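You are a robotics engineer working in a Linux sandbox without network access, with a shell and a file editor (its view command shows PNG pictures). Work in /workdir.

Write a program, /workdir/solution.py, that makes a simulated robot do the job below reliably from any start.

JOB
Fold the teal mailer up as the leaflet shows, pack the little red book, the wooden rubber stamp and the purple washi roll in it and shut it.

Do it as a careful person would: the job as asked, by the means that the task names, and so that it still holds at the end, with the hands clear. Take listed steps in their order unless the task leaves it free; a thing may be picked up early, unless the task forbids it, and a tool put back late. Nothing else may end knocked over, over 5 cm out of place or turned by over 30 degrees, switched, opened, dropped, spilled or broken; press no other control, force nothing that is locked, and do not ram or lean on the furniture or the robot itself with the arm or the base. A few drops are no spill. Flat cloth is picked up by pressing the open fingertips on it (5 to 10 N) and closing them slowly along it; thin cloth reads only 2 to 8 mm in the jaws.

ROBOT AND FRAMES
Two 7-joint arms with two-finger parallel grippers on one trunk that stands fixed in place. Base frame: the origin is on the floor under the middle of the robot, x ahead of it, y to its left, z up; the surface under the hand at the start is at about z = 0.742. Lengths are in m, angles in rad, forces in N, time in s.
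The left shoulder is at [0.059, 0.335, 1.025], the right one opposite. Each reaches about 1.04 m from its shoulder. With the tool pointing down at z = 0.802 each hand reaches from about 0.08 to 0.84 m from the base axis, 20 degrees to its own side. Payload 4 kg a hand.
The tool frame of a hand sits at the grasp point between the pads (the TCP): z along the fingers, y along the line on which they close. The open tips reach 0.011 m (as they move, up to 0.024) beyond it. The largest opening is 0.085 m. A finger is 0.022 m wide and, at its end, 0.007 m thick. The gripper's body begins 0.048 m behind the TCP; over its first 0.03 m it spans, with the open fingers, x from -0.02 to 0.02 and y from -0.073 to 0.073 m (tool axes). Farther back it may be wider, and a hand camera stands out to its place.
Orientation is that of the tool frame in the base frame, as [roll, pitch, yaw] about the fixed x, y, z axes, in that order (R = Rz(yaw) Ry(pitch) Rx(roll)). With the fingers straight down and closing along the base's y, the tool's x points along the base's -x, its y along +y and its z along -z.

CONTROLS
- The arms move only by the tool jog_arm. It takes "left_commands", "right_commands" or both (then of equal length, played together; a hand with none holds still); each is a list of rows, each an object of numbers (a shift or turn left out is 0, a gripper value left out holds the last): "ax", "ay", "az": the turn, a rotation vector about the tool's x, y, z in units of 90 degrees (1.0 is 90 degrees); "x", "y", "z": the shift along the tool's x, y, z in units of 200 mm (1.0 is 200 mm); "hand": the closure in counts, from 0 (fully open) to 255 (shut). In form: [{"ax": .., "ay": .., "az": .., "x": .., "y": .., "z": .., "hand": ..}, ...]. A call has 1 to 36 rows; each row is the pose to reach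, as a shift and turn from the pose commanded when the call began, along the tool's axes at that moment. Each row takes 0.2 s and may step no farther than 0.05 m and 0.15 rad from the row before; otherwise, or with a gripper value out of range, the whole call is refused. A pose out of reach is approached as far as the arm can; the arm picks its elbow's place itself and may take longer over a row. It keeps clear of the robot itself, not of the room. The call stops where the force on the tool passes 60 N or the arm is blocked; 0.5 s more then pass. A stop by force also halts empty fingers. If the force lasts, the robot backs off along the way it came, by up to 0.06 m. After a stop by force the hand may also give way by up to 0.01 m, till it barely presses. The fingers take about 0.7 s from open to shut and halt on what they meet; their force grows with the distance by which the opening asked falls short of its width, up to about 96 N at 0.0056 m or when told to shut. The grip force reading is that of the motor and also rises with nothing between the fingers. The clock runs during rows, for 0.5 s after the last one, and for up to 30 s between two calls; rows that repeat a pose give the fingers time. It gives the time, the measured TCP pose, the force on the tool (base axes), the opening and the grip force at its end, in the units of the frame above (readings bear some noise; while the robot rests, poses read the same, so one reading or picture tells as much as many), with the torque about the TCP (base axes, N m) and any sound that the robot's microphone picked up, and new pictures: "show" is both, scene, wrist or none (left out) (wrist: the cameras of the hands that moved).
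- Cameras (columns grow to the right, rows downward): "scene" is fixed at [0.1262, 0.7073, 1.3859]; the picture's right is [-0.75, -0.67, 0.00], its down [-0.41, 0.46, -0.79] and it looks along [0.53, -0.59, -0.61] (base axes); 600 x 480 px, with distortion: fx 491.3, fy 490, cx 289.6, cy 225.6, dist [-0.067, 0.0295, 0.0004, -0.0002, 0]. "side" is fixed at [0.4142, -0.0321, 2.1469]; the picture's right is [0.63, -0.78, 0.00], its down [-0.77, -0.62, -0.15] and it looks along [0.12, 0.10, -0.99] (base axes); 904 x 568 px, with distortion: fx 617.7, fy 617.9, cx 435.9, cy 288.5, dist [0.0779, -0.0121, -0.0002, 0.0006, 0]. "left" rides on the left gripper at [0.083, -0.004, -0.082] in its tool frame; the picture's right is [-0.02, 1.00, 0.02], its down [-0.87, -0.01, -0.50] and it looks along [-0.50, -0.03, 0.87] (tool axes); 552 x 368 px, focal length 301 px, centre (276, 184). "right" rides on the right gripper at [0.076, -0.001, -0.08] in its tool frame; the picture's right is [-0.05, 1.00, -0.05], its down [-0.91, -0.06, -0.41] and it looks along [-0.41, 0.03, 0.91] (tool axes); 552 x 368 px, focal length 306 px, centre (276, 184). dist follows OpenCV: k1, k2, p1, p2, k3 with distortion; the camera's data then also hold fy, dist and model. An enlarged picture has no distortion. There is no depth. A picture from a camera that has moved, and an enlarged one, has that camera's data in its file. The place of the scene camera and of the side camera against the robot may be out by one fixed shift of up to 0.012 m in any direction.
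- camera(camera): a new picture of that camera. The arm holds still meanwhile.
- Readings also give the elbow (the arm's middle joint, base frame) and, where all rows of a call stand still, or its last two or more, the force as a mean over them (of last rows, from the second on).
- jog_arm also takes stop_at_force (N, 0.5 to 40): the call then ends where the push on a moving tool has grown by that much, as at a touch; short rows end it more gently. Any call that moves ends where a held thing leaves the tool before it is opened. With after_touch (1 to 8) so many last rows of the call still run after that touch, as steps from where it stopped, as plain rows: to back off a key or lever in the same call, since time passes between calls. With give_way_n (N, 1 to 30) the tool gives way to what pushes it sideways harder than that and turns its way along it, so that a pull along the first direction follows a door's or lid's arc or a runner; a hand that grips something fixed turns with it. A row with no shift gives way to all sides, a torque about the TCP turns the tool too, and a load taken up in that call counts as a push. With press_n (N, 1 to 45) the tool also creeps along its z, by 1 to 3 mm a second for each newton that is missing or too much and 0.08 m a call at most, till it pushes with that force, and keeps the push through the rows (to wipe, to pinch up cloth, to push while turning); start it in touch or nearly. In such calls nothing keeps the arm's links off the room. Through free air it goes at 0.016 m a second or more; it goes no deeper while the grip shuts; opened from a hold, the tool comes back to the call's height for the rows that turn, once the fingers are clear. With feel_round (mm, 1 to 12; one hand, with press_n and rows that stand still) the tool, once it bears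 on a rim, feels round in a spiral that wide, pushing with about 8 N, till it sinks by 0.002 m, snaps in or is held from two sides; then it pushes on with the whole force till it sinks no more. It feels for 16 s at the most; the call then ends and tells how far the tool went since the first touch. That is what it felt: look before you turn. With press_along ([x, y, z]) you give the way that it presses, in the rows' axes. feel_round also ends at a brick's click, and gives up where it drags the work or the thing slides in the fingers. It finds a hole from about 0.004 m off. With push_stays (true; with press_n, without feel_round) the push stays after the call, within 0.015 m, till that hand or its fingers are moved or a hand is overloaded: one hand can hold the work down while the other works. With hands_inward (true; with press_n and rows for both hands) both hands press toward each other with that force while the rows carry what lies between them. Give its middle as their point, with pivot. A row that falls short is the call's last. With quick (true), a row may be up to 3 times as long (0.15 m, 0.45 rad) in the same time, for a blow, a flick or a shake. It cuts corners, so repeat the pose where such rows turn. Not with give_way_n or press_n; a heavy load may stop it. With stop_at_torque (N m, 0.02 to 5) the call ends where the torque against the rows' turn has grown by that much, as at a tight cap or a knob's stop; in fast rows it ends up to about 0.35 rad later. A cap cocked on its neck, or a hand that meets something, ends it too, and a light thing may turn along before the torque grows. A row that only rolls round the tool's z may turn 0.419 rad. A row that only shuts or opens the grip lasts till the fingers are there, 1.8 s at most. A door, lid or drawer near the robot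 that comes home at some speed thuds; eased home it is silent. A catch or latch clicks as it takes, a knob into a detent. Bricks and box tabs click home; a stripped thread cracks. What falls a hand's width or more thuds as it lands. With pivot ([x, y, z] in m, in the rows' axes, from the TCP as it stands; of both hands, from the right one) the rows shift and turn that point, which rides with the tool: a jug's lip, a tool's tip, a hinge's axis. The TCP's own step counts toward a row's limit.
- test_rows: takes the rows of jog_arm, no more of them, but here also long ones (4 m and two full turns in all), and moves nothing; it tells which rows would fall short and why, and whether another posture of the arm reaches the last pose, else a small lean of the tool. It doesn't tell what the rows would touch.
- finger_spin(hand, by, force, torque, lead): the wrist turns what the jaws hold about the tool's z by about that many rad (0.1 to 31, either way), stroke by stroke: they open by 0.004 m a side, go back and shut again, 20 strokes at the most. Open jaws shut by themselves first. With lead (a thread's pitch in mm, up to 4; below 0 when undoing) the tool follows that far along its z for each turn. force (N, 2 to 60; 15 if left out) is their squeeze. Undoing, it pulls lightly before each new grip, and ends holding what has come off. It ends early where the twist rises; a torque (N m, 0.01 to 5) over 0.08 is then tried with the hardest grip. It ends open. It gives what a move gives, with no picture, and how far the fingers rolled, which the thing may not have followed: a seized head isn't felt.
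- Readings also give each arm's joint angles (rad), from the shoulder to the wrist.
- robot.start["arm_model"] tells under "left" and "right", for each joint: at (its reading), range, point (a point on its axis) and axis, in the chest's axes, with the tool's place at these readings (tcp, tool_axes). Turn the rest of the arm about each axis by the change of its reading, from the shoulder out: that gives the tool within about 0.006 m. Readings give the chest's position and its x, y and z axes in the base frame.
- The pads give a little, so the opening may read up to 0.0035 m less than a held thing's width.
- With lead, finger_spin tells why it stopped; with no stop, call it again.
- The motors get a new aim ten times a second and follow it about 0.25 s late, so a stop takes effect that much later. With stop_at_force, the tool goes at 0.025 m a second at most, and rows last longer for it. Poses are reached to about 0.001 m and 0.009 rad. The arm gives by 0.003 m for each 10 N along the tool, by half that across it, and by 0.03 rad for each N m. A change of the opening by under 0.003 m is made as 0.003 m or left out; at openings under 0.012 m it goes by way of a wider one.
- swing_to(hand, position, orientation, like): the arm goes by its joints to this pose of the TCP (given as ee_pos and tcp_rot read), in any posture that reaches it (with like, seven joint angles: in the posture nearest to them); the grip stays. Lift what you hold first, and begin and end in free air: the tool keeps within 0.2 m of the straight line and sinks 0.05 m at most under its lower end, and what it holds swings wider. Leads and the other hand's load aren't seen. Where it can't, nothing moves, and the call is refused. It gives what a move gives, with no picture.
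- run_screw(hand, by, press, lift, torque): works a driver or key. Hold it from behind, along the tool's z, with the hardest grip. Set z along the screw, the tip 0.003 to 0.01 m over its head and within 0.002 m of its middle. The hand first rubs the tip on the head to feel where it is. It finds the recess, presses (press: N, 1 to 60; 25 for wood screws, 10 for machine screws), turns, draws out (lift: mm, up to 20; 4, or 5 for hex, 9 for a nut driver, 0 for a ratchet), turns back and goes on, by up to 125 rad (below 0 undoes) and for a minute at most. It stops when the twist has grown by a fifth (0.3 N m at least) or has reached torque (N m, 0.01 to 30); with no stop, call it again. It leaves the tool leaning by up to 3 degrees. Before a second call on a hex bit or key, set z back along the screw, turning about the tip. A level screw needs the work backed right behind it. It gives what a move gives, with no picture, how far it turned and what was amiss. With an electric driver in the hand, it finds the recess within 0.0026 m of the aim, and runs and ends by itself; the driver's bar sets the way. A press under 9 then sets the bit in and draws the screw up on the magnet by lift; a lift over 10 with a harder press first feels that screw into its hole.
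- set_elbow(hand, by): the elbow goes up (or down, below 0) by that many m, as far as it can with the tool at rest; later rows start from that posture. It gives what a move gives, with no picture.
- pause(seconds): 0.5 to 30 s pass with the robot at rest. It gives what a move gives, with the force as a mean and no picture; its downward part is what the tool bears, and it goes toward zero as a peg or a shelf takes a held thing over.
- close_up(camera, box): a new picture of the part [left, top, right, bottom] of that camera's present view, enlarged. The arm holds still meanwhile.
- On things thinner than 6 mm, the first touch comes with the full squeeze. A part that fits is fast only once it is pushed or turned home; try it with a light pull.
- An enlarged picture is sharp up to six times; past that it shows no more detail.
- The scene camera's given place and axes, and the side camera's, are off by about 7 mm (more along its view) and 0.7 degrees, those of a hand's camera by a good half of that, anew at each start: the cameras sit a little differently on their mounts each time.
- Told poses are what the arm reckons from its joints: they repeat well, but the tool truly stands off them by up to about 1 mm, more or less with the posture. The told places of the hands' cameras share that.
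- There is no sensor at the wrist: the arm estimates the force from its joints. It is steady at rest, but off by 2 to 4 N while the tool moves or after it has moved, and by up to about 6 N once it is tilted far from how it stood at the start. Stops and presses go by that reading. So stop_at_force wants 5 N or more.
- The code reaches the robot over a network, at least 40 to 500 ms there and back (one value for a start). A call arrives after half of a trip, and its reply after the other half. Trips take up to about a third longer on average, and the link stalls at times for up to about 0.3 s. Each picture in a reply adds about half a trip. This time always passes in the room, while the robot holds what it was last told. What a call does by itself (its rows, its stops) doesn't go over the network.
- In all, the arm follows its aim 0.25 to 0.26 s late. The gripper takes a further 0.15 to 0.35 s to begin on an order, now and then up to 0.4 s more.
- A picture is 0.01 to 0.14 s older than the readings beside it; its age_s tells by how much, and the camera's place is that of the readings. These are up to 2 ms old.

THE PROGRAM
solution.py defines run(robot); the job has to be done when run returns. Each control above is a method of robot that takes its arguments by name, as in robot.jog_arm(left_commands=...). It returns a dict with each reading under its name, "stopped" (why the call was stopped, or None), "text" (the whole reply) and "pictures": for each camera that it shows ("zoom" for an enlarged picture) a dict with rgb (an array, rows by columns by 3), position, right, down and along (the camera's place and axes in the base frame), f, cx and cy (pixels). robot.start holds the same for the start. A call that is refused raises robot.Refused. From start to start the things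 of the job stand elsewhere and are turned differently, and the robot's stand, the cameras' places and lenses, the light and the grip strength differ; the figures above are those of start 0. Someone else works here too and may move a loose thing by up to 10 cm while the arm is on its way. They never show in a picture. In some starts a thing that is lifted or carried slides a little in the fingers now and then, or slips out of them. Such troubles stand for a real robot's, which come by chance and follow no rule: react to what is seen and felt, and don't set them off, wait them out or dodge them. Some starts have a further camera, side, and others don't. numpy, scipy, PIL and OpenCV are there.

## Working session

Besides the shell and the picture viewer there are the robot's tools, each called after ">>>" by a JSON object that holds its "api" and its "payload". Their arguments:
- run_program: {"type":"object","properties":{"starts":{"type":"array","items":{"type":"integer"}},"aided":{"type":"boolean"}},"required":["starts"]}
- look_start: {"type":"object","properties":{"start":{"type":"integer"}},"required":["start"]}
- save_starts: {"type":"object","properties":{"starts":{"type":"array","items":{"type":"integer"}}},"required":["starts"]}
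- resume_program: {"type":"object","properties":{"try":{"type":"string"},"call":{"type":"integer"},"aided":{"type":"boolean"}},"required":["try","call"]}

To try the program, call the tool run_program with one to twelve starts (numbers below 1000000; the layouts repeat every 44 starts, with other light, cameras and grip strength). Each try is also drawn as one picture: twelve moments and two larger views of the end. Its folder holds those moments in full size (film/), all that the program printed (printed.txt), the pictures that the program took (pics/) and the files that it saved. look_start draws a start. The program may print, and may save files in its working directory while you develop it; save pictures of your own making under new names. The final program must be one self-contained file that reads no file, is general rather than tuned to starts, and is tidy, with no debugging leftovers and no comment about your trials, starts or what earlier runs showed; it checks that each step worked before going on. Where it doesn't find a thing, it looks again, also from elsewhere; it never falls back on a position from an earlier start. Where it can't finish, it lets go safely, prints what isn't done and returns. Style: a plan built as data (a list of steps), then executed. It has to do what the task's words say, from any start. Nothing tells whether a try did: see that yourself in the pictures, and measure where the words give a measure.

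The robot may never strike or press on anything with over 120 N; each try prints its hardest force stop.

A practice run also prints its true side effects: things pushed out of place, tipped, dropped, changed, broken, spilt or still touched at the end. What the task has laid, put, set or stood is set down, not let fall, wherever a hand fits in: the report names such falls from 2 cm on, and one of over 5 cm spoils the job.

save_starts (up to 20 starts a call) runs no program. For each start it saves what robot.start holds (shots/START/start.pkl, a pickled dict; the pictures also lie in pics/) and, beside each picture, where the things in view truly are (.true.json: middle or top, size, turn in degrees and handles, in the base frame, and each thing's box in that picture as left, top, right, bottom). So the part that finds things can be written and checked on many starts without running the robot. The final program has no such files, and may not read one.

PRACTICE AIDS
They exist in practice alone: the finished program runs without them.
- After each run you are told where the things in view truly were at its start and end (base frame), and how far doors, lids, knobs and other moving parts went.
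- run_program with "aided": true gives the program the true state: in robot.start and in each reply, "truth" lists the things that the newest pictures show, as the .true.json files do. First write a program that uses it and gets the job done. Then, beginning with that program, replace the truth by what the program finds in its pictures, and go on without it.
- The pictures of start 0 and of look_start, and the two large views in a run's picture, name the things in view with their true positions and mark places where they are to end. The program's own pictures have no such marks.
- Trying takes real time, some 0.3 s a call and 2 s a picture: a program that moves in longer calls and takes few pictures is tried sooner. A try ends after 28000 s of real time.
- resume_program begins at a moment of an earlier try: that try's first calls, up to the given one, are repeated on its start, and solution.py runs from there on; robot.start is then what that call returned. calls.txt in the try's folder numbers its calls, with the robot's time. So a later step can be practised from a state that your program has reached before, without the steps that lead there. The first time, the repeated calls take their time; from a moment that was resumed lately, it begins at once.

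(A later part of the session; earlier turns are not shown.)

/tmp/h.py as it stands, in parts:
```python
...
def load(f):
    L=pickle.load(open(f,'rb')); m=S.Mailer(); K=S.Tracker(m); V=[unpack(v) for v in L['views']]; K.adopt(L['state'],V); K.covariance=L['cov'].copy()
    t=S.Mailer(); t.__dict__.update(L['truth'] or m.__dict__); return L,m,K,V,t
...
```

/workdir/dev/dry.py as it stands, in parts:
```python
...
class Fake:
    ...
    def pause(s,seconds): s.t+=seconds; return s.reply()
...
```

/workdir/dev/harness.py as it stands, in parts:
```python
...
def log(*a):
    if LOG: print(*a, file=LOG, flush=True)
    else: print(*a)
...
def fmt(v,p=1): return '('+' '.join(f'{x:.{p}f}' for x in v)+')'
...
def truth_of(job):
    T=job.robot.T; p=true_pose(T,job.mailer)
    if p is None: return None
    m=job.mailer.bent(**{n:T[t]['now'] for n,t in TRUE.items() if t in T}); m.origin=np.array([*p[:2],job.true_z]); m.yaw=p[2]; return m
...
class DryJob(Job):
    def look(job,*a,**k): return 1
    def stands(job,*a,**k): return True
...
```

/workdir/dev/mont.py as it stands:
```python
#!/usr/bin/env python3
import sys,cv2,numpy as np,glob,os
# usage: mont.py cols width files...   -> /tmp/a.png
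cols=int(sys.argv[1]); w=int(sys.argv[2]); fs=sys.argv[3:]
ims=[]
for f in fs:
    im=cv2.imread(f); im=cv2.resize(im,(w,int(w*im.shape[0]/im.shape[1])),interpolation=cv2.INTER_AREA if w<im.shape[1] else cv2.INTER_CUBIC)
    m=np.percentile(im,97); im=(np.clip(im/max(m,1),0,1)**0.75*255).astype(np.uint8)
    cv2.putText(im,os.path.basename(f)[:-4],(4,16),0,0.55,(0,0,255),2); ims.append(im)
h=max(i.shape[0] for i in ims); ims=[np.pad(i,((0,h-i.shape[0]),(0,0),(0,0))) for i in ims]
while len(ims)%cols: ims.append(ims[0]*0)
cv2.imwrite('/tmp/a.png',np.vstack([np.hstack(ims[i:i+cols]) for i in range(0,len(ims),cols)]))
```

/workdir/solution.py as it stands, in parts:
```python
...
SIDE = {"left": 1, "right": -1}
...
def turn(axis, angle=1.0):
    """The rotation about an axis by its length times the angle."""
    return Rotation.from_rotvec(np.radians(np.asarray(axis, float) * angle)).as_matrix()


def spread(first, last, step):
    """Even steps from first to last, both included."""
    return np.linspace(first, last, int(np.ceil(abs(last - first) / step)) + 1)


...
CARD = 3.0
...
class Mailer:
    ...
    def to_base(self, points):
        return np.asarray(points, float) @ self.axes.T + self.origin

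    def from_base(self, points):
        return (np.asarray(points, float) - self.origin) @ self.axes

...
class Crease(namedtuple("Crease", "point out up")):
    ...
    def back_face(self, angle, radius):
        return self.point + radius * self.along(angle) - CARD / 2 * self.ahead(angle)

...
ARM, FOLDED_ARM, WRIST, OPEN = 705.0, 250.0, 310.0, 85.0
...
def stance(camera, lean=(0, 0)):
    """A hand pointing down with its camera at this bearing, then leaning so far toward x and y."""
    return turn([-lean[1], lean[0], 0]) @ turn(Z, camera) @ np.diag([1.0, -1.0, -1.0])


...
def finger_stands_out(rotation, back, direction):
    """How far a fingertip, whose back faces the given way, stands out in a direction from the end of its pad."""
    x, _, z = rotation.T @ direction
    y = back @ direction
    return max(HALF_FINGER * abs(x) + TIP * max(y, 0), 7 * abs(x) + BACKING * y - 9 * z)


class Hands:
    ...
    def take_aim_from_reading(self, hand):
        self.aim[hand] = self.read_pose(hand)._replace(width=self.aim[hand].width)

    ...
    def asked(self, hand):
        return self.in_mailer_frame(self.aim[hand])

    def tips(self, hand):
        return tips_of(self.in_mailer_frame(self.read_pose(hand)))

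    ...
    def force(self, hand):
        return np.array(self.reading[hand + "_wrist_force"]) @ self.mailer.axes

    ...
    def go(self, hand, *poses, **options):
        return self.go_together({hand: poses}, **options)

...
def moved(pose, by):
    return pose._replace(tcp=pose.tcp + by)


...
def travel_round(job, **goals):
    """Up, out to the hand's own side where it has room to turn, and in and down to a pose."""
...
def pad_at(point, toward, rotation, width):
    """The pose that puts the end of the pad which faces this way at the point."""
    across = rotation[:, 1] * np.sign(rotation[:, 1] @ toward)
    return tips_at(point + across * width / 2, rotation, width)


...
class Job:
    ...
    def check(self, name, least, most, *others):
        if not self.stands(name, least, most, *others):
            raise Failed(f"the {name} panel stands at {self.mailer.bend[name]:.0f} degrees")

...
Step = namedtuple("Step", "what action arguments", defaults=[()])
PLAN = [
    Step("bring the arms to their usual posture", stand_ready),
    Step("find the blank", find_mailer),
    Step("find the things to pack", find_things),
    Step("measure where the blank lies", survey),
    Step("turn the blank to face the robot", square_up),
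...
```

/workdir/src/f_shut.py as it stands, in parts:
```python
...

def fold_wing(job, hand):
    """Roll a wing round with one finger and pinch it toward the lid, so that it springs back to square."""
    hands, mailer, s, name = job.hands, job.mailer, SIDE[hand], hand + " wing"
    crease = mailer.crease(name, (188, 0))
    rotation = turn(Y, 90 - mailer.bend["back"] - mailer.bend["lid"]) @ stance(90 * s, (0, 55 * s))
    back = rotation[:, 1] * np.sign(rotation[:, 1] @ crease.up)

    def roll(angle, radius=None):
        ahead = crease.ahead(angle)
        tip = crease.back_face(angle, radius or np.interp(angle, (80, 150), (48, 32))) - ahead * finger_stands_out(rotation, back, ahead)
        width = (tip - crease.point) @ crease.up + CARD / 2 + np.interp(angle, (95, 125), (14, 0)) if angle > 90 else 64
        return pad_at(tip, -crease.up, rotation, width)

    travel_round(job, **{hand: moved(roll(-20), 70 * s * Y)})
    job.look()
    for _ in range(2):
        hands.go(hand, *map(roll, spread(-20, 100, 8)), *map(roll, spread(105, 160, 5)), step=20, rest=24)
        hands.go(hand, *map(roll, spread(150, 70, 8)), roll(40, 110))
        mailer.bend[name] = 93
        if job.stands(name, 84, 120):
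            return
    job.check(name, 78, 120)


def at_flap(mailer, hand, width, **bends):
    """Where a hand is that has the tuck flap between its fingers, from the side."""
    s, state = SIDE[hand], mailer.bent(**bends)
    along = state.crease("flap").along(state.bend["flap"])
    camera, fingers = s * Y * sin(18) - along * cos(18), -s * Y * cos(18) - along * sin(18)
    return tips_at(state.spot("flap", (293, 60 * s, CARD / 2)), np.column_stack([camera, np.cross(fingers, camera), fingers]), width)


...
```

```bash
cd /workdir && sed -n 30,75p runs/061_start24/log.txt | grep -v 'stops so far' | cut -c1-180; ls runs/060_start445/pics | tail -50 | tr '\n' ' '
```

```text
29 55s lift_by_edge lF(-6 6 40) R(-108.0 -29.0 3.4) e(-8.9 1.0 1.3) F(-13 1 5) w46.4 g7
30 57s lift_by_edge lF(-6 6 40) R(-107.6 -29.0 3.2) e(-14.5 1.1 1.0) F(-20 -1 7) w47.2 g11
31 64s lift_by_edge lF(-6 6 41) R(-104.8 -29.6 56.5) e(-0.0 0.5 -0.2) F(1 1 0) w45.2
34   LOOK moved(0 -0 0) 0.99 front=26
35 72s raise_front lF(-5 5 40) R(9.0 -41.3 41.0) e(-3.5 1.1 6.3) F(-9 3 8) w46.4 g6
36 74s crease_down lF(-5 6 40) R(11.9 -41.4 37.0) e(-3.0 1.0 6.7) F(-10 2 10) w46.4 g6
37 76s crease_down lF(-5 6 40) R(15.4 -41.3 30.5) e(-1.7 1.1 5.0) F(-8 3 7) w46.0 g4
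38 78s crease_down lF(-5 5 40) R(16.7 -41.5 27.5) e(-2.0 0.9 6.7) F(-9 4 10) w46.0 g5
39 80s crease_down lF(-5 5 40) R(17.2 -41.4 26.2) e(-2.5 1.0 10.3) F(-10 3 15) w46.4 g7 T(-0.8 0.6 0.2)
40 82s crease_down lF(-5 5 40) R(18.0 -41.3 25.6) e(-2.5 1.1 14.6) F(-12 2 21) w46.7 g8 T(-0.9 0.8 0.2)
41 88s crease_down lF(-5 5 40) R(18.1 -41.4 25.5) e(-2.5 1.1 14.5) F(-12 2 20) w46.7 g8 T(-0.9 0.8 0.2)
42 91s raise_front lF(-5 5 40) R(-67.4 -36.0 54.6) e(0.2 -0.8 -0.4) F(0 3 -0) w45.2
45   LOOK moved(1 -0 0) 0.99 front=98 lfe=-44 rfe=-44
== 6 set the blank straight again
46 95s let_go L(39.8 12.4 22.8) e(-0.8 0.0 -0.2) F(-1 -1 0) w0.0
== 7 raise the back wall
47 104s go_freely L(220.3 98.4 99.5) e(-0.6 0.1 -0.4) F(1 -0 -0) w44.0 R(-15.0 4.6 100.2) e(0.1 -0.3 0.3) F(0 3 1) w0.0
48 106s go_freely L(220.5 99.3 17.5) e(-0.4 1.0 -0.1) F(0 1 1) w44.0 R(-14.9 5.2 13.2) e(0.1 0.2 -0.5) F(0 4 2) w0.0
49 108s hold_down R(-14.9 5.1 5.1) e(0.0 0.1 14.4) F(-6 -2 22) w0.0
50 109s press R(-15.0 5.2 4.9) e(0.0 0.1 22.2) F(-9 -6 34) w0.0
51 110s press R(-14.9 5.3 4.9) e(0.1 0.1 24.8) F(-11 -6 38) w0.0 T(-0.7 0.6 0.2)
54   LOOK moved(1 1 -0) 0.99
55 114s lift_by_edge L(215.8 97.3 3.1) e(-0.5 0.5 1.3) F(0 1 4) w44.0 rF(-11 -6 38)
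56 116s lift_by_edge L(213.1 95.8 2.9) e(3.3 1.3 0.7) F(7 1 1) w44.4 g3 rF(-11 -6 39)
57 117s lift_by_edge L(212.5 95.8 4.3) e(6.8 2.8 1.5) F(14 2 0) w45.2 g7 rF(-11 -7 39)
58 121s lift_by_edge L(178.8 92.5 95.0) e(-30.8 -10.2 -3.3) F(0 -1 -0) w44.0 J(0.2 0.8 0.5 1.5 -0.5 1.1 -1.8)
   ! stopped in row 14 (right hand): the force on the tool passed its limit at 60 N (the readings are from after the stop)
61   LOOK moved(0 0 -0) 0.99
62 124s let_go R(-15.0 5.0 19.4) e(-0.1 0.3 -1.3) F(1 3 -0) w0.0
63 125s go_freely R(-14.5 4.7 12.0) e(0.4 -0.3 -1.7) F(-1 4 0) w0.0
64 127s hold_down R(-14.3 5.0 4.8) e(0.6 -0.2 14.1) F(-6 -1 24) w0.0 T(-0.8 0.5 0.2)
65 128s press R(-14.3 5.0 4.7) e(0.6 -0.2 21.4) F(-8 -5 36) w0.0 T(-0.8 0.6 0.2)
66 130s press R(-14.3 5.0 4.7) e(0.7 -0.2 23.3) F(-10 -6 39) w0.0 T(-0.9 0.7 0.2)
69   LOOK moved(0 0 -0) 0.99
70 134s go_freely L(220.5 99.3 17.6) e(-0.4 1.0 -0.0) F(0 0 -1) w44.0 rF(-10 -6 39)
71 135s lift_by_edge L(217.0 97.9 3.0) e(0.7 1.2 1.2) F(2 0 3) w44.0 rF(-10 -6 39)
72 137s lift_by_edge L(212.6 96.1 3.3) e(2.9 1.7 1.0) F(6 1 2) w44.4 g3 rF(-10 -6 39)
333_right.json 333_right.png 338_right.json 338_right.png 342_zoom.json 342_zoom.png 343_left.json 343_left.png 344_right.json 344_right.png 345_right.json 345_right.png 352_right.json 352_right.png 355_zoom.json 355_zoom.png 356_left.json 356_left.png 357_right.json 357_right.png 359_zoom.json 359_zoom.png 360_left.json 360_left.png 361_right.json 361_right.png 364_zoom.json 364_zoom.png 365_left.json 365_left.png 366_right.json 366_right.png 371_zoom.json 371_zoom.png 372_left.json 372_left.png 373_right.json 373_right.png 377_zoom.json 377_zoom.png 378_left.json 378_left.png 379_right.json 379_right.png 380_zoom.json 380_zoom.png 381_left.json 381_left.png 382_right.json 382_right.png 
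```

```bash
cd /workdir && python3 - <<'E'
import json,glob,numpy as np
np.set_printoptions(precision=3,suppress=True)
for d,lo,hi in (('runs/060_start445',342,373),('runs/061_start445',342,380)):
    print(d)
    for f in sorted(glob.glob(d+'/pics/*.json')):
        n=f.split('/')[-1]
        if 'true' in n: continue
        if lo<=int(n[:3])<=hi and 'zoom' not in n:
            j=json.load(open(f)); print(' ',n,np.array(j['position']),np.array(j['along']),np.array(j['right']))
E
grep -n 'truly' -A0 runs/060_start445/*.txt | head -3; ls runs/060_start445
```

```text
runs/060_start445
  343_left.json [0.564 0.478 0.88 ] [-0.467 -0.772 -0.43 ] [ 0.205 -0.568  0.797]
  344_right.json [0.379 0.173 0.937] [ 0.635 -0.056 -0.771] [-0.108  0.981 -0.16 ]
  345_right.json [0.379 0.173 0.937] [ 0.635 -0.056 -0.771] [-0.108  0.981 -0.16 ]
  352_right.json [0.398 0.191 0.94 ] [ 0.475  0.047 -0.879] [-0.106  0.994 -0.005]
  356_left.json [0.564 0.421 0.952] [ 0.024 -0.982  0.186] [ 0.996  0.008 -0.088]
  357_right.json [ 0.384 -0.073  0.946] [ 0.475  0.047 -0.879] [-0.106  0.994 -0.004]
  360_left.json [0.564 0.381 0.938] [ 0.025 -0.982  0.186] [ 0.996  0.008 -0.093]
  361_right.json [ 0.384 -0.073  0.946] [ 0.475  0.047 -0.879] [-0.106  0.994 -0.004]
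  365_left.json [0.564 0.381 0.939] [ 0.025 -0.982  0.186] [ 0.996  0.008 -0.093]
  366_right.json [ 0.623 -0.124  0.86 ] [-0.063  0.992 -0.109] [-0.998 -0.061  0.024]
  372_left.json [0.564 0.381 0.938] [ 0.024 -0.981  0.191] [ 0.996  0.005 -0.095]
  373_right.json [ 0.531 -0.105  0.871] [-0.064  0.992 -0.109] [-0.998 -0.062  0.026]
runs/061_start445
  344_left.json [0.567 0.477 0.88 ] [-0.468 -0.77  -0.433] [ 0.198 -0.569  0.798]
  345_right.json [0.379 0.174 0.937] [ 0.635 -0.058 -0.77 ] [-0.108  0.981 -0.163]
  346_right.json [0.379 0.174 0.937] [ 0.635 -0.058 -0.771] [-0.108  0.981 -0.163]
  352_right.json [0.397 0.192 0.94 ] [ 0.482  0.049 -0.875] [-0.106  0.994 -0.003]
  356_left.json [0.567 0.423 0.952] [ 0.022 -0.983  0.183] [ 0.995  0.004 -0.098]
  357_right.json [ 0.383 -0.073  0.944] [ 0.481  0.048 -0.875] [-0.106  0.994 -0.003]
  360_left.json [0.566 0.382 0.938] [ 0.021 -0.982  0.186] [ 0.995  0.002 -0.101]
  361_right.json [ 0.383 -0.073  0.944] [ 0.482  0.049 -0.875] [-0.106  0.994 -0.003]
  366_left.json [0.566 0.382 0.938] [ 0.02  -0.982  0.186] [ 0.995  0.002 -0.101]
  367_right.json [ 0.622 -0.123  0.86 ] [-0.059  0.992 -0.108] [-0.998 -0.055  0.034]
  372_left.json [0.567 0.382 0.937] [ 0.02  -0.982  0.19 ] [ 0.995  0.001 -0.1  ]
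  373_right.json [ 0.529 -0.105  0.871] [-0.061  0.992 -0.107] [-0.998 -0.058  0.03 ]
  376_left.json [0.567 0.382 0.937] [ 0.02  -0.982  0.19 ] [ 0.995  0.001 -0.1  ]
  377_right.json [ 0.567 -0.028  0.951] [-0.018  0.983  0.184] [-1.    -0.021  0.015]
calls.txt
film
film.png
pics
printed.txt
solution.py
```

```bash
cd /workdir && a=runs/060_start445/pics; b=runs/061_start445/pics; ls $b | grep -v true | grep png | sed -n '/36[0-9]/p;/37[0-4]/p' | tr '\n' ' '; python3 dev/mont.py 3 520 $a/364_zoom.png $a/365_left.png $a/366_right.png $b/365_zoom.png $b/366_left.png $b/367_right.png $a/371_zoom.png $a/372_left.png $a/373_right.png; ls runs/060_start445/film | tr '\n' ' '
```

```text
360_left.png 361_right.png 365_zoom.png 366_left.png 367_right.png 371_zoom.png 372_left.png 373_right.png 00_0s.png 01_35s.png 02_62s.png 03_90s.png 04_117s.png 05_159s.png 06_220s.png 07_279s.png 08_347s.png 09_437s.png 10_550s.png 11_661s.png 
```

View /tmp/a.png

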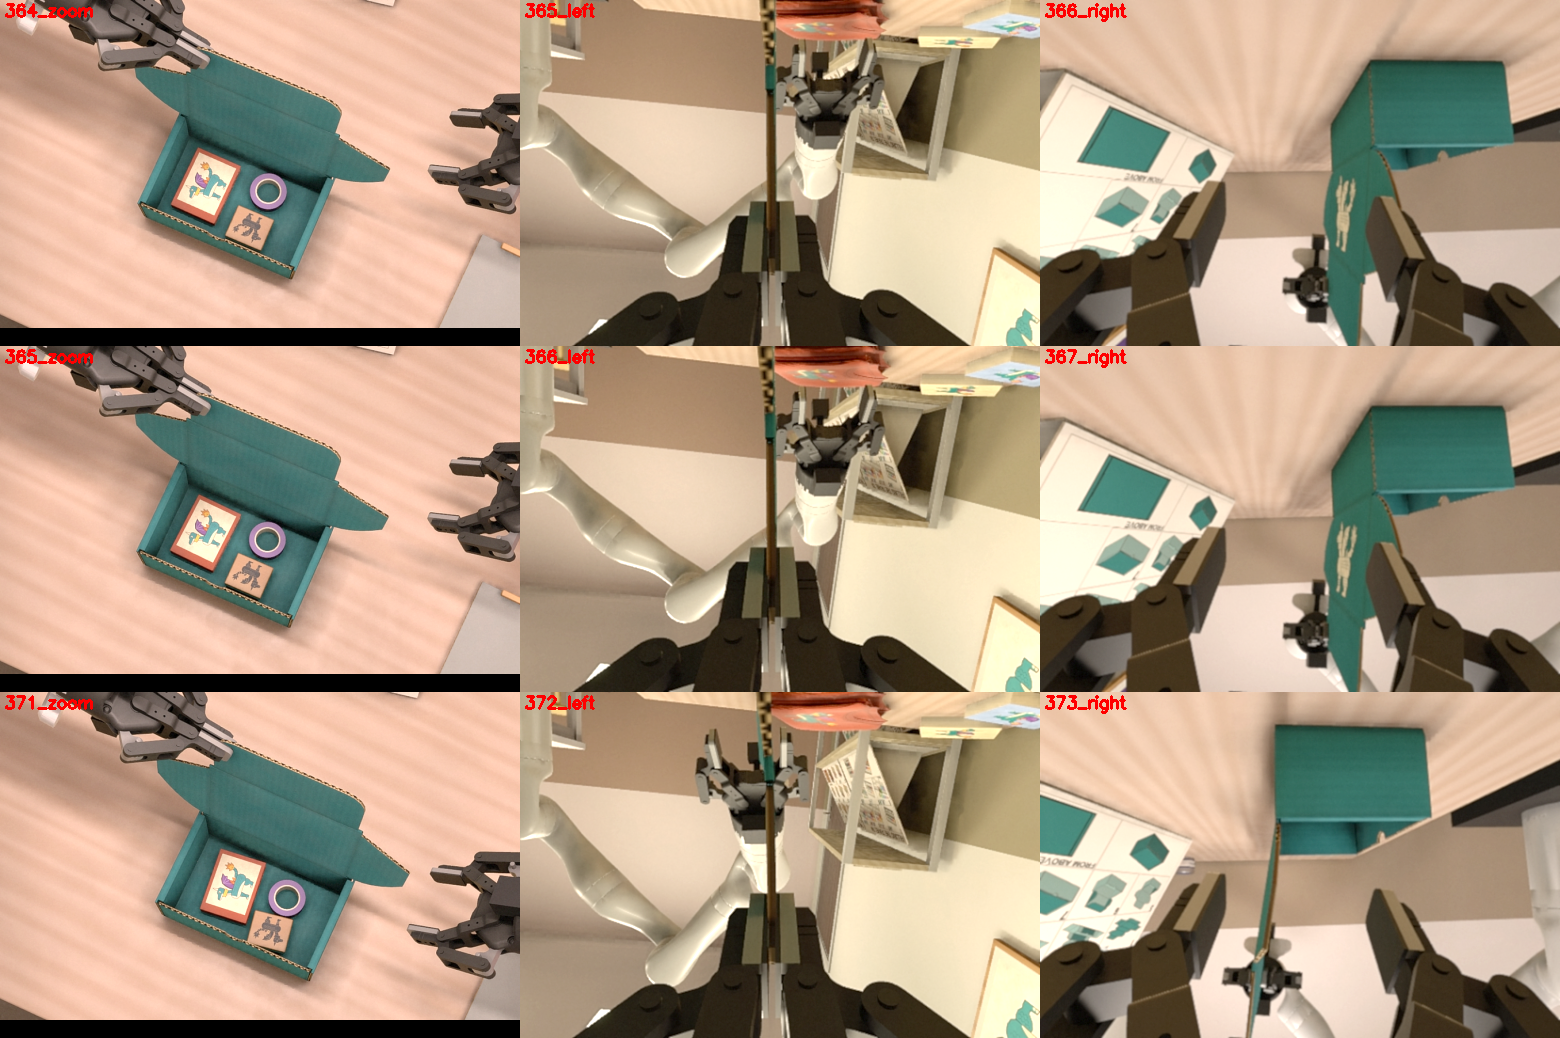

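```bash
cd /workdir
python3 - <<'E'
import glob,base64,pickle
s='\n'.join(open(f).read().rstrip('\n')+'\n' for f in sorted(glob.glob('src/*.py')))
raw=open('runs/061_start445/state_26.pkl','rb').read()
extra='''
def probe(job):
    hands, mailer, hand = job.hands, job.mailer, "right"
    s, name = -1, "right wing"
    hands.reading = job.robot.pause(seconds=0.5)
    for h in SIDE: hands.take_aim_from_reading(h)
    hands.aim['right']=hands.aim['right']._replace(width=64)
    log('grip',hands.width('left'),hands.reading['left_gripper_force'],hands.reading['right_joint angles'])
    crease = mailer.crease(name, (188, 0))
    rotation = turn(Y, 90 - mailer.bend["back"] - mailer.bend["lid"]) @ stance(90 * s, (0, 55 * s))
    back = rotation[:, 1] * np.sign(rotation[:, 1] @ crease.up)
    def roll(angle, radius=None):
        ahead = crease.ahead(angle)
        tip = crease.back_face(angle, radius or np.interp(angle, (80, 150), (48, 32))) - ahead * finger_stands_out(rotation, back, ahead)
        width = (tip - crease.point) @ crease.up + CARD / 2 + np.interp(angle, (95, 125), (14, 0)) if angle > 90 else 64
        return pad_at(tip, -crease.up, rotation, width)
    mailer.origin=mailer.origin+(2,0,0)
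    A=[*spread(-20,100,8),*spread(105,160,5)]
    for i in range(0,len(A),2):
        hands.go(hand,*map(roll,A[i:i+2]),step=20)
        job.robot.close_up(camera='scene',box=[150,120,450,360]); job.robot.camera(camera='right')
        t=truth_of(job); T=job.robot.T
        log('  A',A[i+1],t and (fmt([*mailer.from_base(np.array(T['teal mailer']['centre'])*1000),t.yaw-mailer.yaw]),T['teal mailer']['tilt'],{k:round(t.bend[k]) for k in('back','lid','flap',name)}),fmt(hands.force('left')),fmt(hands.reading['left_wrist_torque'],2),hands.width('left'))
PLAN[26]=Step('probe',probe)
'''
h=open('dev/harness.py').read()
open('solution.py','w').write(s+f'\nDEV_STATE={base64.b64encode(raw).decode()!r}\nDEV_FIRST=26\nDEV_LAST=26\nDEV_SIDE=True\n'+h+extra)
E
```

```text
(no output)
```

>>> {"api": "resume_program", "payload": {"try": "060_start445", "call": 324, "aided": true}}

```text
start 445: the program ran to its end; ended at 633 s after 43 calls; force stops 0; side effects: mailer flap is still touched; mailer right dust is still touched; picture: runs/062_start445/film.png
truly, at the start (base frame, m): teal mailer middle [0.394, 0.298, 0.747], turned -110.0 degrees; little red book middle [0.528, -0.17, 0.759], turned 85.0 degrees; teal mailer inside top [0.398, 0.297, 0.748], turned -110.0 degrees; wooden rubber stamp middle [0.442, -0.129, 0.76], turned 106.0 degrees; purple washi roll middle [0.344, -0.139, 0.759], turned 135.0 degrees; teal mailer back wall middle [0.484, 0.265, 0.747], turned to -0.0 degrees (shut 90.0, open 0.0); teal mailer left back ear middle [0.524, 0.38, 0.747], turned to 0.0 degrees (shut 90.0, open 0.0); teal mailer lid middle [0.572, 0.233, 0.747], turned to -0.0 degrees (shut 90.0, open 0.0); teal mailer left lid wing middle [0.611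, 0.34, 0.747], turned to 0.0 degrees (shut 90.0, open 0.0); teal mailer left outer wall middle [0.44, 0.425, 0.747], turned to -0.0 degrees (shut 90.0, open 0.0); teal mailer right back ear middle [0.441, 0.152, 0.747], turned to 0.0 degrees (shut 90.0, open 0.0); teal mailer left wall top middle [0.454, 0.462, 0.747], turned to 0.0 degrees (shut 90.0, open 0.0); teal mailer right lid wing middle [0.532, 0.126, 0.747], turned to 0.0 degrees (shut 90.0, open 0.0); teal mailer tuck flap middle [0.657, 0.202, 0.747], turned to -0.0 degrees (shut 90.0, open 0.0); order board middle [0.445, -0.152, 0.752], turned -93.0 degrees; teal mailer left inner wall middle [0.467, 0.499, 0.747], turned to 0.0 degrees (shut 90.0, open 0.0)
truly, at the end (base frame, m): teal mailer middle [0.485, 0.197, 0.748], turned -90.0 degrees; little red book middle [0.489, 0.24, 0.757], turned -1.0 degrees; teal mailer inside top [0.489, 0.197, 0.749], turned -90.0 degrees; wooden rubber stamp middle [0.46, 0.17, 0.757], turned 90.0 degrees; purple washi roll middle [0.511, 0.167, 0.757], turned 165.0 degrees; teal mailer right lid wing middle [0.548, 0.136, 0.878], turned to 168.3 degrees (shut 90.0, open 0.0); teal mailer lid middle [0.553, 0.196, 0.877], turned to -8.2 degrees (shut 90.0, open 0.0); teal mailer tuck flap middle [0.565, 0.196, 0.967], turned to 2.8 degrees (shut 90.0, open 0.0); teal mailer right wall top middle [0.485, 0.101, 0.82], turned to 88.3 degrees (shut 90.0, open 0.0); teal mailer right back ear middle [0.518, 0.101, 0.782], turned to 89.5 degrees (shut 90.0, open 0.0); teal mailer left lid wing middle [0.553, 0.31, 0.878], turned to -0.0 degrees (shut 90.0, open 0.0); teal mailer right inner wall middle [0.485, 0.105, 0.784], turned to 91.2 degrees (shut 90.0, open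 0.0); teal mailer right outer wall middle [0.485, 0.098, 0.784], turned to 89.6 degrees (shut 90.0, open 0.0); teal mailer back wall middle [0.545, 0.197, 0.784], turned to 89.5 degrees (shut 90.0, open 0.0); teal mailer right front ear middle [0.453, 0.101, 0.782], turned to 89.5 degrees (shut 90.0, open 0.0); teal mailer front wall middle [0.426, 0.196, 0.784], turned to 89.5 degrees (shut 90.0, open 0.0)
truly, parts that move: teal mailer back wall turns from 90 (shut) to 0 (open) degrees: -0 at the start, -0 to 163.3 on the way, 89.5 at the end; teal mailer left back ear turns from 90 (shut) to 0 (open) degrees: 0 at the start, -78.8 to 165.3 on the way, 89.5 at the end; teal mailer lid turns from 90 (shut) to 0 (open) degrees: -0 at the start, -26.6 to 30.6 on the way, -8.2 at the end; teal mailer left lid wing turns from 90 (shut) to 0 (open) degrees: 0 at the start, -0.1 to 6 on the way, -0 at the end; teal mailer left outer wall turns from 90 (shut) to 0 (open) degrees: -0 at the start, -0 to 90.4 on the way, 89.6 at the end; teal mailer right back ear turns from 90 (shut) to 0 (open) degrees: 0 at the start, -78.8 to 167.3 on the way, 89.5 at the end; teal mailer left wall top turns from 90 (shut) to 0 (open) degrees: 0 at the start, 0 to 99.1 on the way, 87.4 at the end; teal mailer right lid wing turns from 90 (shut) to 0 (open) degrees: 0 at the start, 0 to 168.7 on the way, 168.3 at the end
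```

```bash
cd /workdir && dev/final >/dev/null; cut -c1-200 runs/062_start445/log.txt
```

```text
== 26 probe
320 606s probe
grip 2.7 17.0 [0.035, 0.984, -0.134, 1.304, -1.0, 1.107, -1.143]
321 609s probe R(124.8 -131.8 122.5) e(0.4 -1.1 -0.2) F(-0 2 -2) w63.9
  A -12.0 ('(0.6 -2.6 2.2 0.1)', 0, {'back': 90, 'lid': -6, 'flap': 0, 'right wing': 0}) (1.3 0.3 2.0) (-0.01 0.07 -0.29) 2.7
324 610s probe R(109.8 -137.1 124.9) e(0.6 -1.4 0.2) F(1 1 -3) w63.9
  A 4.0 ('(-0.4 -2.6 2.2 0.1)', 0, {'back': 90, 'lid': -6, 'flap': 0, 'right wing': 2}) (1.2 0.4 2.2) (-0.02 0.07 -0.30) 2.7
327 612s probe R(94.7 -137.3 126.5) e(0.7 -1.3 -0.1) F(1 0 -4) w63.6
  A 20.0 ('(-4.4 -0.6 2.2 -2.1)', 0, {'back': 90, 'lid': -7, 'flap': 0, 'right wing': 8}) (0.5 0.2 1.4) (-0.05 0.14 -0.55) 3.3
330 614s probe R(80.2 -133.6 127.7) e(0.1 -1.5 -0.7) F(1 -0 -4) w63.6 T(0.8 -0.2 -0.3)
  A 36.0 ('(-10.4 3.3 2.2 -4.0)', 0, {'back': 90, 'lid': -8, 'flap': 0, 'right wing': 14}) (-0.4 0.9 1.1) (0.16 0.12 -0.64) 3.9
333 616s probe R(68.7 -126.2 130.3) e(0.3 -1.2 0.3) F(2 -1 -3) w63.9
  A 52.0 ('(-14.4 6.3 2.2 -5.6)', 0, {'back': 90, 'lid': -9, 'flap': 1, 'right wing': 21}) (-0.0 1.8 1.0) (0.09 0.11 -0.70) 4.5
336 617s probe R(60.3 -117.2 130.8) e(1.4 -2.9 -0.4) F(-1 -3 -3) w64.5 T(0.8 -0.3 -0.5)
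  A 68.0 ('(-15.4 8.3 2.2 -5.8)', 0, {'back': 90, 'lid': -9, 'flap': 1, 'right wing': 36}) (-0.0 2.7 0.8) (0.15 0.14 -0.71) 4.5
339 619s probe R(54.3 -102.3 131.6) e(0.6 -1.9 -0.3) F(1 -2 -3) w64.5
  A 84.0 ('(-15.4 8.3 3.2 -5.0)', 0, {'back': 90, 'lid': -9, 'flap': 1, 'right wing': 66}) (0.6 2.9 1.1) (0.18 0.15 -0.69) 4.5
342 621s probe R(53.0 -88.6 132.1) e(0.6 -1.6 0.0) F(-1 -1 -2) w57.6
  A 100.0 ('(-15.4 7.3 4.2 -3.6)', 1, {'back': 90, 'lid': -9, 'flap': 2, 'right wing': 96}) (0.8 2.7 1.3) (0.09 0.21 -0.71) 3.9
345 623s probe R(52.4 -82.4 132.0) e(1.0 -2.6 -0.2) F(-1 -2 -3) w49.5
  A 110.0 ('(-14.4 6.3 4.2 -3.0)', 1, {'back': 90, 'lid': -9, 'flap': 3, 'right wing': 111}) (0.8 2.8 1.8) (0.10 0.20 -0.72) 3.6
348 626s probe R(51.5 -75.0 131.7) e(0.5 -1.4 -0.6) F(-2 -2 -3) w41.7
  A 120.0 ('(-11.4 4.3 3.2 -1.7)', 1, {'back': 90, 'lid': -9, 'flap': 3, 'right wing': 125}) (1.3 2.6 1.7) (-0.04 0.18 -0.63) 3.3
351 627s probe R(53.0 -69.3 132.3) e(0.6 -1.0 0.2) F(-2 -1 -3) w33.9
  A 130.0 ('(-9.4 1.3 3.2 -1.2)', 1, {'back': 90, 'lid': -9, 'flap': 3, 'right wing': 137}) (1.3 2.6 2.5) (-0.14 0.16 -0.46) 3.3
354 629s probe R(56.0 -65.2 132.1) e(0.8 -0.9 0.4) F(-2 -1 -3) w28.5
  A 140.0 ('(-8.4 0.3 3.2 -0.5)', 0, {'back': 90, 'lid': -9, 'flap': 3, 'right wing': 149}) (1.6 1.9 2.5) (-0.14 0.14 -0.43) 3.3
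357 631s probe R(59.1 -63.0 131.2) e(0.8 -1.4 -0.0) F(-2 -1 -3) w21.6
  A 150.0 ('(-7.4 -0.7 3.2 0.1)', 0, {'back': 90, 'lid': -8, 'flap': 3, 'right wing': 159}) (1.6 1.1 1.9) (-0.15 0.12 -0.37) 2.7
360 633s probe R(61.9 -59.4 131.3) e(0.5 -1.3 0.4) F(-2 -1 -1) w15.9
  A 160.0 ('(-6.4 -0.6 3.2 0.3)', 0, {'back': 90, 'lid': -8, 'flap': 3, 'right wing': 168}) (1.7 1.0 2.3) (-0.13 0.09 -0.33) 2.7
```

```bash
cd /workdir && for d in runs/053_* runs/059_* runs/061_*; do echo -n "${d#runs/} "; grep -E 'hold_flap|hold_front_wall' $d/log.txt | grep -oE '(hold_flap|hold_front_wall).* w[0-9.]+ g[0-9]+' | sed -E 's/hold_(fl|fr)[a-z_]* .*([LR])\(.* w([0-9.]+) g([0-9]+)/\1\2:\3\/\4/' | tr '\n' ' '; echo; done
```

```text
053_start106 frR:2.9/54 frR:2.9/54 frL:2.9/53 frL:2.9/54 frR:2.9/54 frR:2.9/54 flL:2.9/53 flR:2.9/53 
053_start113 frR:2.7/26 frR:2.7/26 frL:2.7/26 frL:2.7/26 frR:2.7/26 frR:2.7/26 flL:3.2/26 flR:3.2/26 
053_start132 
053_start138 frR:2.7/85 frR:2.7/84 frL:2.7/84 frL:2.7/84 frR:2.7/84 frR:2.7/84 flL:2.7/84 flR:3.2/84 
053_start144 frR:2.8/35 frR:2.8/35 frL:2.8/35 frL:2.8/35 frR:3.2/36 frR:2.8/35 flL:3.2/34 flR:2.8/35 
053_start158 frR:2.7/27 frR:2.7/26 frL:2.7/26 frL:2.7/26 frR:2.7/27 frR:2.7/26 flL:3.2/26 flR:3.2/26 
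053_start49 frR:2.8/57 frR:2.8/56 frL:2.8/57 frL:2.8/57 frR:2.8/56 frR:2.8/57 flL:2.8/56 flR:2.8/57 
053_start54 frR:2.7/91 frR:2.7/90 frL:2.7/90 frL:2.7/90 frR:2.7/90 frR:2.7/90 flL:2.7/90 flR:2.7/90 
053_start65 frR:2.9/30 frR:2.9/30 frL:2.9/30 frL:2.9/30 frR:2.9/30 frR:2.9/31 flL:2.9/29 flR:2.9/29 
053_start69 frR:2.8/80 frR:2.8/80 frL:2.8/80 frL:2.8/79 frR:2.8/80 frR:2.8/79 flL:2.8/79 flR:2.8/79 
053_start72 frR:2.7/30 frR:2.7/30 frL:2.7/31 frL:2.7/30 frR:2.7/30 frR:2.7/30 flL:2.7/30 flR:3.1/29 
053_start75 frR:2.8/50 frR:2.8/50 frL:2.8/50 frL:2.8/50 frR:2.8/50 frR:2.8/50 flL:2.8/50 flR:2.8/50 
059_start10 frR:2.9/49 frR:2.9/49 frL:2.9/49 frL:2.9/49 frR:2.9/49 frR:2.9/49 flL:2.9/48 flR:3.2/49 
059_start125 frR:2.9/60 frR:2.9/59 frL:2.9/60 frL:2.9/60 frR:2.9/60 frR:2.9/59 flL:2.9/59 flR:2.9/59 
059_start23 frR:2.8/55 frR:2.8/56 frL:2.8/56 frL:2.8/55 frR:2.8/56 frR:2.8/55 flL:2.8/56 flR:2.8/56 
059_start26 frR:2.7/76 frR:2.7/75 frL:2.7/75 frL:2.7/75 frR:2.7/76 frR:2.7/76 flL:2.7/75 flR:2.7/75 
059_start33 frR:2.7/70 frR:2.7/70 frL:2.7/70 frL:2.7/70 frR:2.7/70 frR:2.7/70 flL:2.7/69 flR:2.7/69 
059_start34 frR:3.0/67 frR:3.0/66 frL:3.0/67 frL:3.0/66 frR:3.0/66 frR:3.0/66 flL:3.0/66 flR:3.3/66 
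059_start37 frR:2.7/83 frR:2.7/84 frL:2.7/83 frL:2.7/83 frR:2.7/84 frR:2.7/84 flL:2.7/83 flR:3.2/83 
059_start78 frR:2.7/37 frR:2.7/37 frL:3.2/37 frL:2.7/37 frR:2.7/36 frR:2.7/37 flL:2.7/36 flR:3.2/36 
059_start81 frR:2.9/42 frR:2.9/42 frL:2.9/42 frL:2.9/42 frR:2.9/42 frR:2.9/42 flL:3.2/42 flR:2.9/42 
061_start15 frR:2.8/85 frR:2.8/85 frL:2.8/86 frL:2.8/86 frR:2.8/85 frR:2.8/86 flL:2.8/85 flR:2.8/85 
061_start16 frR:2.7/87 frR:2.7/87 frL:2.7/87 frL:2.7/88 frR:2.7/88 frR:2.7/88 flL:2.7/87 flR:2.7/87 
061_start17 frR:2.9/79 frR:2.9/79 frL:2.9/79 frL:2.9/79 frR:2.9/79 frR:2.9/78 flL:2.9/78 flR:3.2/78 
061_start19 frR:2.9/48 frR:2.9/48 frR:2.9/48 frR:2.9/47 frL:2.9/48 frL:2.9/48 frR:3.2/48 frR:2.9/48 flL:2.9/48 flR:2.9/48 
061_start20 frR:2.8/52 frR:2.8/52 frL:2.8/52 frL:2.8/51 frR:2.8/52 frR:2.8/52 flL:2.8/52 flR:2.8/52 
061_start22 frR:2.8/90 frR:2.8/89 frL:2.8/90 frL:2.8/90 frR:2.8/89 frR:2.8/89 flL:2.8/89 flR:2.8/89 
061_start24 frR:2.7/48 frR:2.7/48 frL:2.7/48 frL:2.7/48 frR:2.7/47 frR:2.7/48 flL:2.7/48 flR:2.7/48 
061_start27 frR:2.9/32 frR:2.9/32 frL:3.1/32 frL:2.9/32 frR:2.9/32 frR:2.9/32 flL:2.9/32 flR:3.1/32 
061_start28 frR:2.9/70 frR:2.9/69 frL:2.9/70 frL:2.9/70 frR:2.9/69 frR:2.9/70 flL:2.9/70 flR:3.2/69 
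061_start31 frR:3.0/39 frR:3.0/39 frL:3.0/39 frL:3.0/40 frR:3.0/39 frR:3.0/39 flL:3.0/38 flR:3.3/38 
061_start445 frR:2.7/18 frR:2.7/17 frL:3.3/17 frL:2.7/17 frR:3.3/17 frR:2.7/17 flL:3.3/17 flR:3.3/17 
061_start5 frR:2.9/31 frR:2.9/30 frL:2.9/30 frL:2.9/30 frR:2.9/30 frR:2.9/30 flL:3.2/29 flR:3.2/30 
```

```bash
cd /workdir && cp -r src /tmp/src_060 && python3 - <<'E'
p='src/f_shut.py'; s=open(p).read()
a=s.index('def fold_wing'); b=s.index('def at_flap')
s=s[:a]+'''def at_wing(mailer, hand, angle, give=0.0, radius=None):
    """The pose with one fingertip on a wing's back and the other behind the lid, which may give way by so much."""
    s, crease = SIDE[hand], mailer.crease(hand + " wing", (188, 0))
    rotation = turn(Y, 90 - mailer.bend["back"] - mailer.bend["lid"]) @ stance(90 * s, (0, 55 * s))
    back, ahead = rotation[:, 1] * np.sign(rotation[:, 1] @ crease.up), crease.ahead(angle)
    tip = crease.back_face(angle, radius or np.interp(angle, (80, 150), (48, 32))) - ahead * finger_stands_out(rotation, back, ahead)
    width = (tip - crease.point) @ crease.up + CARD / 2 + np.interp(angle, (95, 125), (14, 0)) if angle > 90 else 64
    farther = np.interp(angle, (0, 60, 110, 150), (0, give, give, 0))
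    return pad_at(tip + farther * crease.up, -crease.up, rotation, min(OPEN, width + farther))


def fold_wing(job, hand):
    """Roll a wing round with one finger and pinch it toward the lid, so that it springs back to square.

    A weak grip on the flap lets the lid give way before the finger, which then has to reach farther.
    """
    hands, mailer, name = job.hands, job.mailer, hand + " wing"
    give = np.interp(hands.reading[job.holder + "_gripper_force"], (15, 40), (14, 0))
    for _ in range(3):
        travel_round(job, **{hand: moved(at_wing(mailer, hand, -20), 70 * SIDE[hand] * Y)})
        job.look()
        hands.go(hand, *[at_wing(mailer, hand, a, give) for a in (*spread(-20, 100, 8), *spread(105, 160, 5))], step=20, rest=24)
        hands.go(hand, *[at_wing(mailer, hand, a) for a in spread(150, 70, 8)], at_wing(mailer, hand, 40, radius=110))
        mailer.bend[name] = 93
        if job.stands(name, 84, 120):
            return
        if mailer.bend[name] < 40:
            give += 8
    job.check(name, 78, 120)


'''+s[b:]
open(p,'w').write(s)
E
cat > dev/probe.py <<'E'
import glob,base64,sys
s='\n'.join(open(f).read().rstrip('\n')+'\n' for f in sorted(glob.glob('src/*.py')))
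raw=open(sys.argv[1],'rb').read(); mode=sys.argv[2]
extra='''
def sync(job):
    hands=job.hands
    hands.reading = job.robot.pause(seconds=0.5)
    for h in SIDE: hands.take_aim_from_reading(h)
    log('grip',hands.width('left'),hands.reading['left_gripper_force'])
def probe(job):
    sync(job)
    hands, mailer, hand, name = job.hands, job.mailer, "right", "right wing"
    give = np.interp(hands.reading[job.holder + "_gripper_force"], (15, 40), (14, 0))
    travel_round(job, **{hand: moved(at_wing(mailer, hand, -20), 70 * SIDE[hand] * Y)}); job.look()
    A=[*spread(-20,100,8),*spread(105,160,5)]
    for i in range(0,len(A),2):
        hands.go(hand,*[at_wing(mailer,hand,a,give) for a in A[i:i+2]],step=20)
        job.robot.camera(camera='scene'); job.robot.camera(camera='right')
        t=truth_of(job); T=job.robot.T
        r=hands.asked(hand).rotation; pad=hands.tips(hand)-r[:,1]*np.sign(r[0,1])*hands.width(hand)/2
        c=t.crease(name,(188,0)); rel=t.from_base(mailer.to_base(pad))-c.point
        log('  A',A[i+1],fmt([*mailer.from_base(np.array(T['teal mailer']['centre'])*1000),t.yaw-mailer.yaw]),T['teal mailer']['tilt'],{k:round(t.bend[k]) for k in('lid','flap',name)},'pad out/up',fmt([rel@c.out,rel@c.up],0),hands.width('left'))
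def plain(job): sync(job); fold_wing(job,'right')
PLAN[26]=Step('probe',%s)
'''%('probe' if mode=='probe' else 'plain')
if mode=='miss': s=s.replace('(15, 40), (14, 0))\n    for _','(15, 40), (-5, -5))\n    for _')
open('solution.py','w').write(s+f'\nDEV_STATE={base64.b64encode(raw).decode()!r}\nDEV_FIRST=26\nDEV_LAST={26 if mode=="probe" else 99}\nDEV_SIDE=True\n'+open('dev/harness.py').read()+extra)
E
python3 dev/probe.py runs/061_start445/state_26.pkl probe
```

```text
(no output)
```

>>> {"api": "resume_program", "payload": {"try": "060_start445", "call": 324, "aided": true}}

```text
start 445: the program ran to its end; ended at 637 s after 47 calls; force stops 0; side effects: mailer flap is still touched; mailer right dust is still touched; picture: runs/063_start445/film.png
truly, at the start (base frame, m): teal mailer middle [0.394, 0.298, 0.747], turned -110.0 degrees; little red book middle [0.528, -0.17, 0.759], turned 85.0 degrees; teal mailer inside top [0.398, 0.297, 0.748], turned -110.0 degrees; wooden rubber stamp middle [0.442, -0.129, 0.76], turned 106.0 degrees; purple washi roll middle [0.344, -0.139, 0.759], turned 135.0 degrees; teal mailer back wall middle [0.484, 0.265, 0.747], turned to -0.0 degrees (shut 90.0, open 0.0); teal mailer left back ear middle [0.524, 0.38, 0.747], turned to 0.0 degrees (shut 90.0, open 0.0); teal mailer lid middle [0.572, 0.233, 0.747], turned to -0.0 degrees (shut 90.0, open 0.0); teal mailer left lid wing middle [0.611, 0.34, 0.747], turned to 0.0 degrees (shut 90.0, open 0.0); teal mailer left outer wall middle [0.44, 0.425, 0.747], turned to -0.0 degrees (shut 90.0, open 0.0); teal mailer right back ear middle [0.441, 0.152, 0.747], turned to 0.0 degrees (shut 90.0, open 0.0); teal mailer left wall top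 middle [0.454, 0.462, 0.747], turned to 0.0 degrees (shut 90.0, open 0.0); teal mailer right lid wing middle [0.532, 0.126, 0.747], turned to 0.0 degrees (shut 90.0, open 0.0); teal mailer tuck flap middle [0.657, 0.202, 0.747], turned to -0.0 degrees (shut 90.0, open 0.0); order board middle [0.445, -0.152, 0.752], turned -93.0 degrees; teal mailer left inner wall middle [0.467, 0.499, 0.747], turned to 0.0 degrees (shut 90.0, open 0.0)
truly, at the end (base frame, m): teal mailer middle [0.491, 0.195, 0.747], turned -89.0 degrees; little red book middle [0.494, 0.238, 0.756], turned 0.0 degrees; teal mailer inside top [0.495, 0.195, 0.749], turned -89.0 degrees; wooden rubber stamp middle [0.466, 0.168, 0.757], turned 90.0 degrees; purple washi roll middle [0.518, 0.165, 0.757], turned 165.0 degrees; teal mailer right lid wing middle [0.548, 0.134, 0.878], turned to 160.7 degrees (shut 90.0, open 0.0); teal mailer lid middle [0.557, 0.195, 0.877], turned to -6.1 degrees (shut 90.0, open 0.0); teal mailer tuck flap middle [0.566, 0.195, 0.967], turned to 0.8 degrees (shut 90.0, open 0.0); teal mailer right wall top middle [0.492, 0.099, 0.82], turned to 88.3 degrees (shut 90.0, open 0.0); teal mailer left lid wing middle [0.555, 0.31, 0.877], turned to -0.0 degrees (shut 90.0, open 0.0); teal mailer right inner wall middle [0.492, 0.103, 0.784], turned to 91.2 degrees (shut 90.0, open 0.0); teal mailer right outer wall middle [0.492, 0.096, 0.784], turned to 89.6 degrees (shut 90.0, open 0.0); teal mailer back wall middle [0.55, 0.195, 0.784], turned to 89.7 degrees (shut 90.0, open 0.0); teal mailer right front ear middle [0.459, 0.099, 0.782], turned to 89.5 degrees (shut 90.0, open 0.0); teal mailer front wall middle [0.432, 0.194, 0.783], turned to 89.5 degrees (shut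 90.0, open 0.0); teal mailer left wall top middle [0.49, 0.29, 0.82], turned to 87.4 degrees (shut 90.0, open 0.0)
truly, parts that move: teal mailer back wall turns from 90 (shut) to 0 (open) degrees: -0 at the start, -0 to 90.1 on the way, 89.7 at the end; teal mailer left back ear turns from 90 (shut) to 0 (open) degrees: 0 at the start, 0 to 89.5 on the way, 89.5 at the end; teal mailer lid turns from 90 (shut) to 0 (open) degrees: -0 at the start, -9.3 to -0 on the way, -6.1 at the end; teal mailer left lid wing turns from 90 (shut) to 0 (open) degrees: 0 at the start, 0 to 0 on the way, -0 at the end; teal mailer left outer wall turns from 90 (shut) to 0 (open) degrees: -0 at the start, -0 to 89.6 on the way, 89.6 at the end; teal mailer right back ear turns from 90 (shut) to 0 (open) degrees: 0 at the start, 0 to 0 on the way, 0 at the end; teal mailer left wall top turns from 90 (shut) to 0 (open) degrees: 0 at the start, 0 to 87.4 on the way, 87.4 at the end; teal mailer right lid wing turns from 90 (shut) to 0 (open) degrees: 0 at the start, 0 to 160.7 on the way, 160.7 at the end
```

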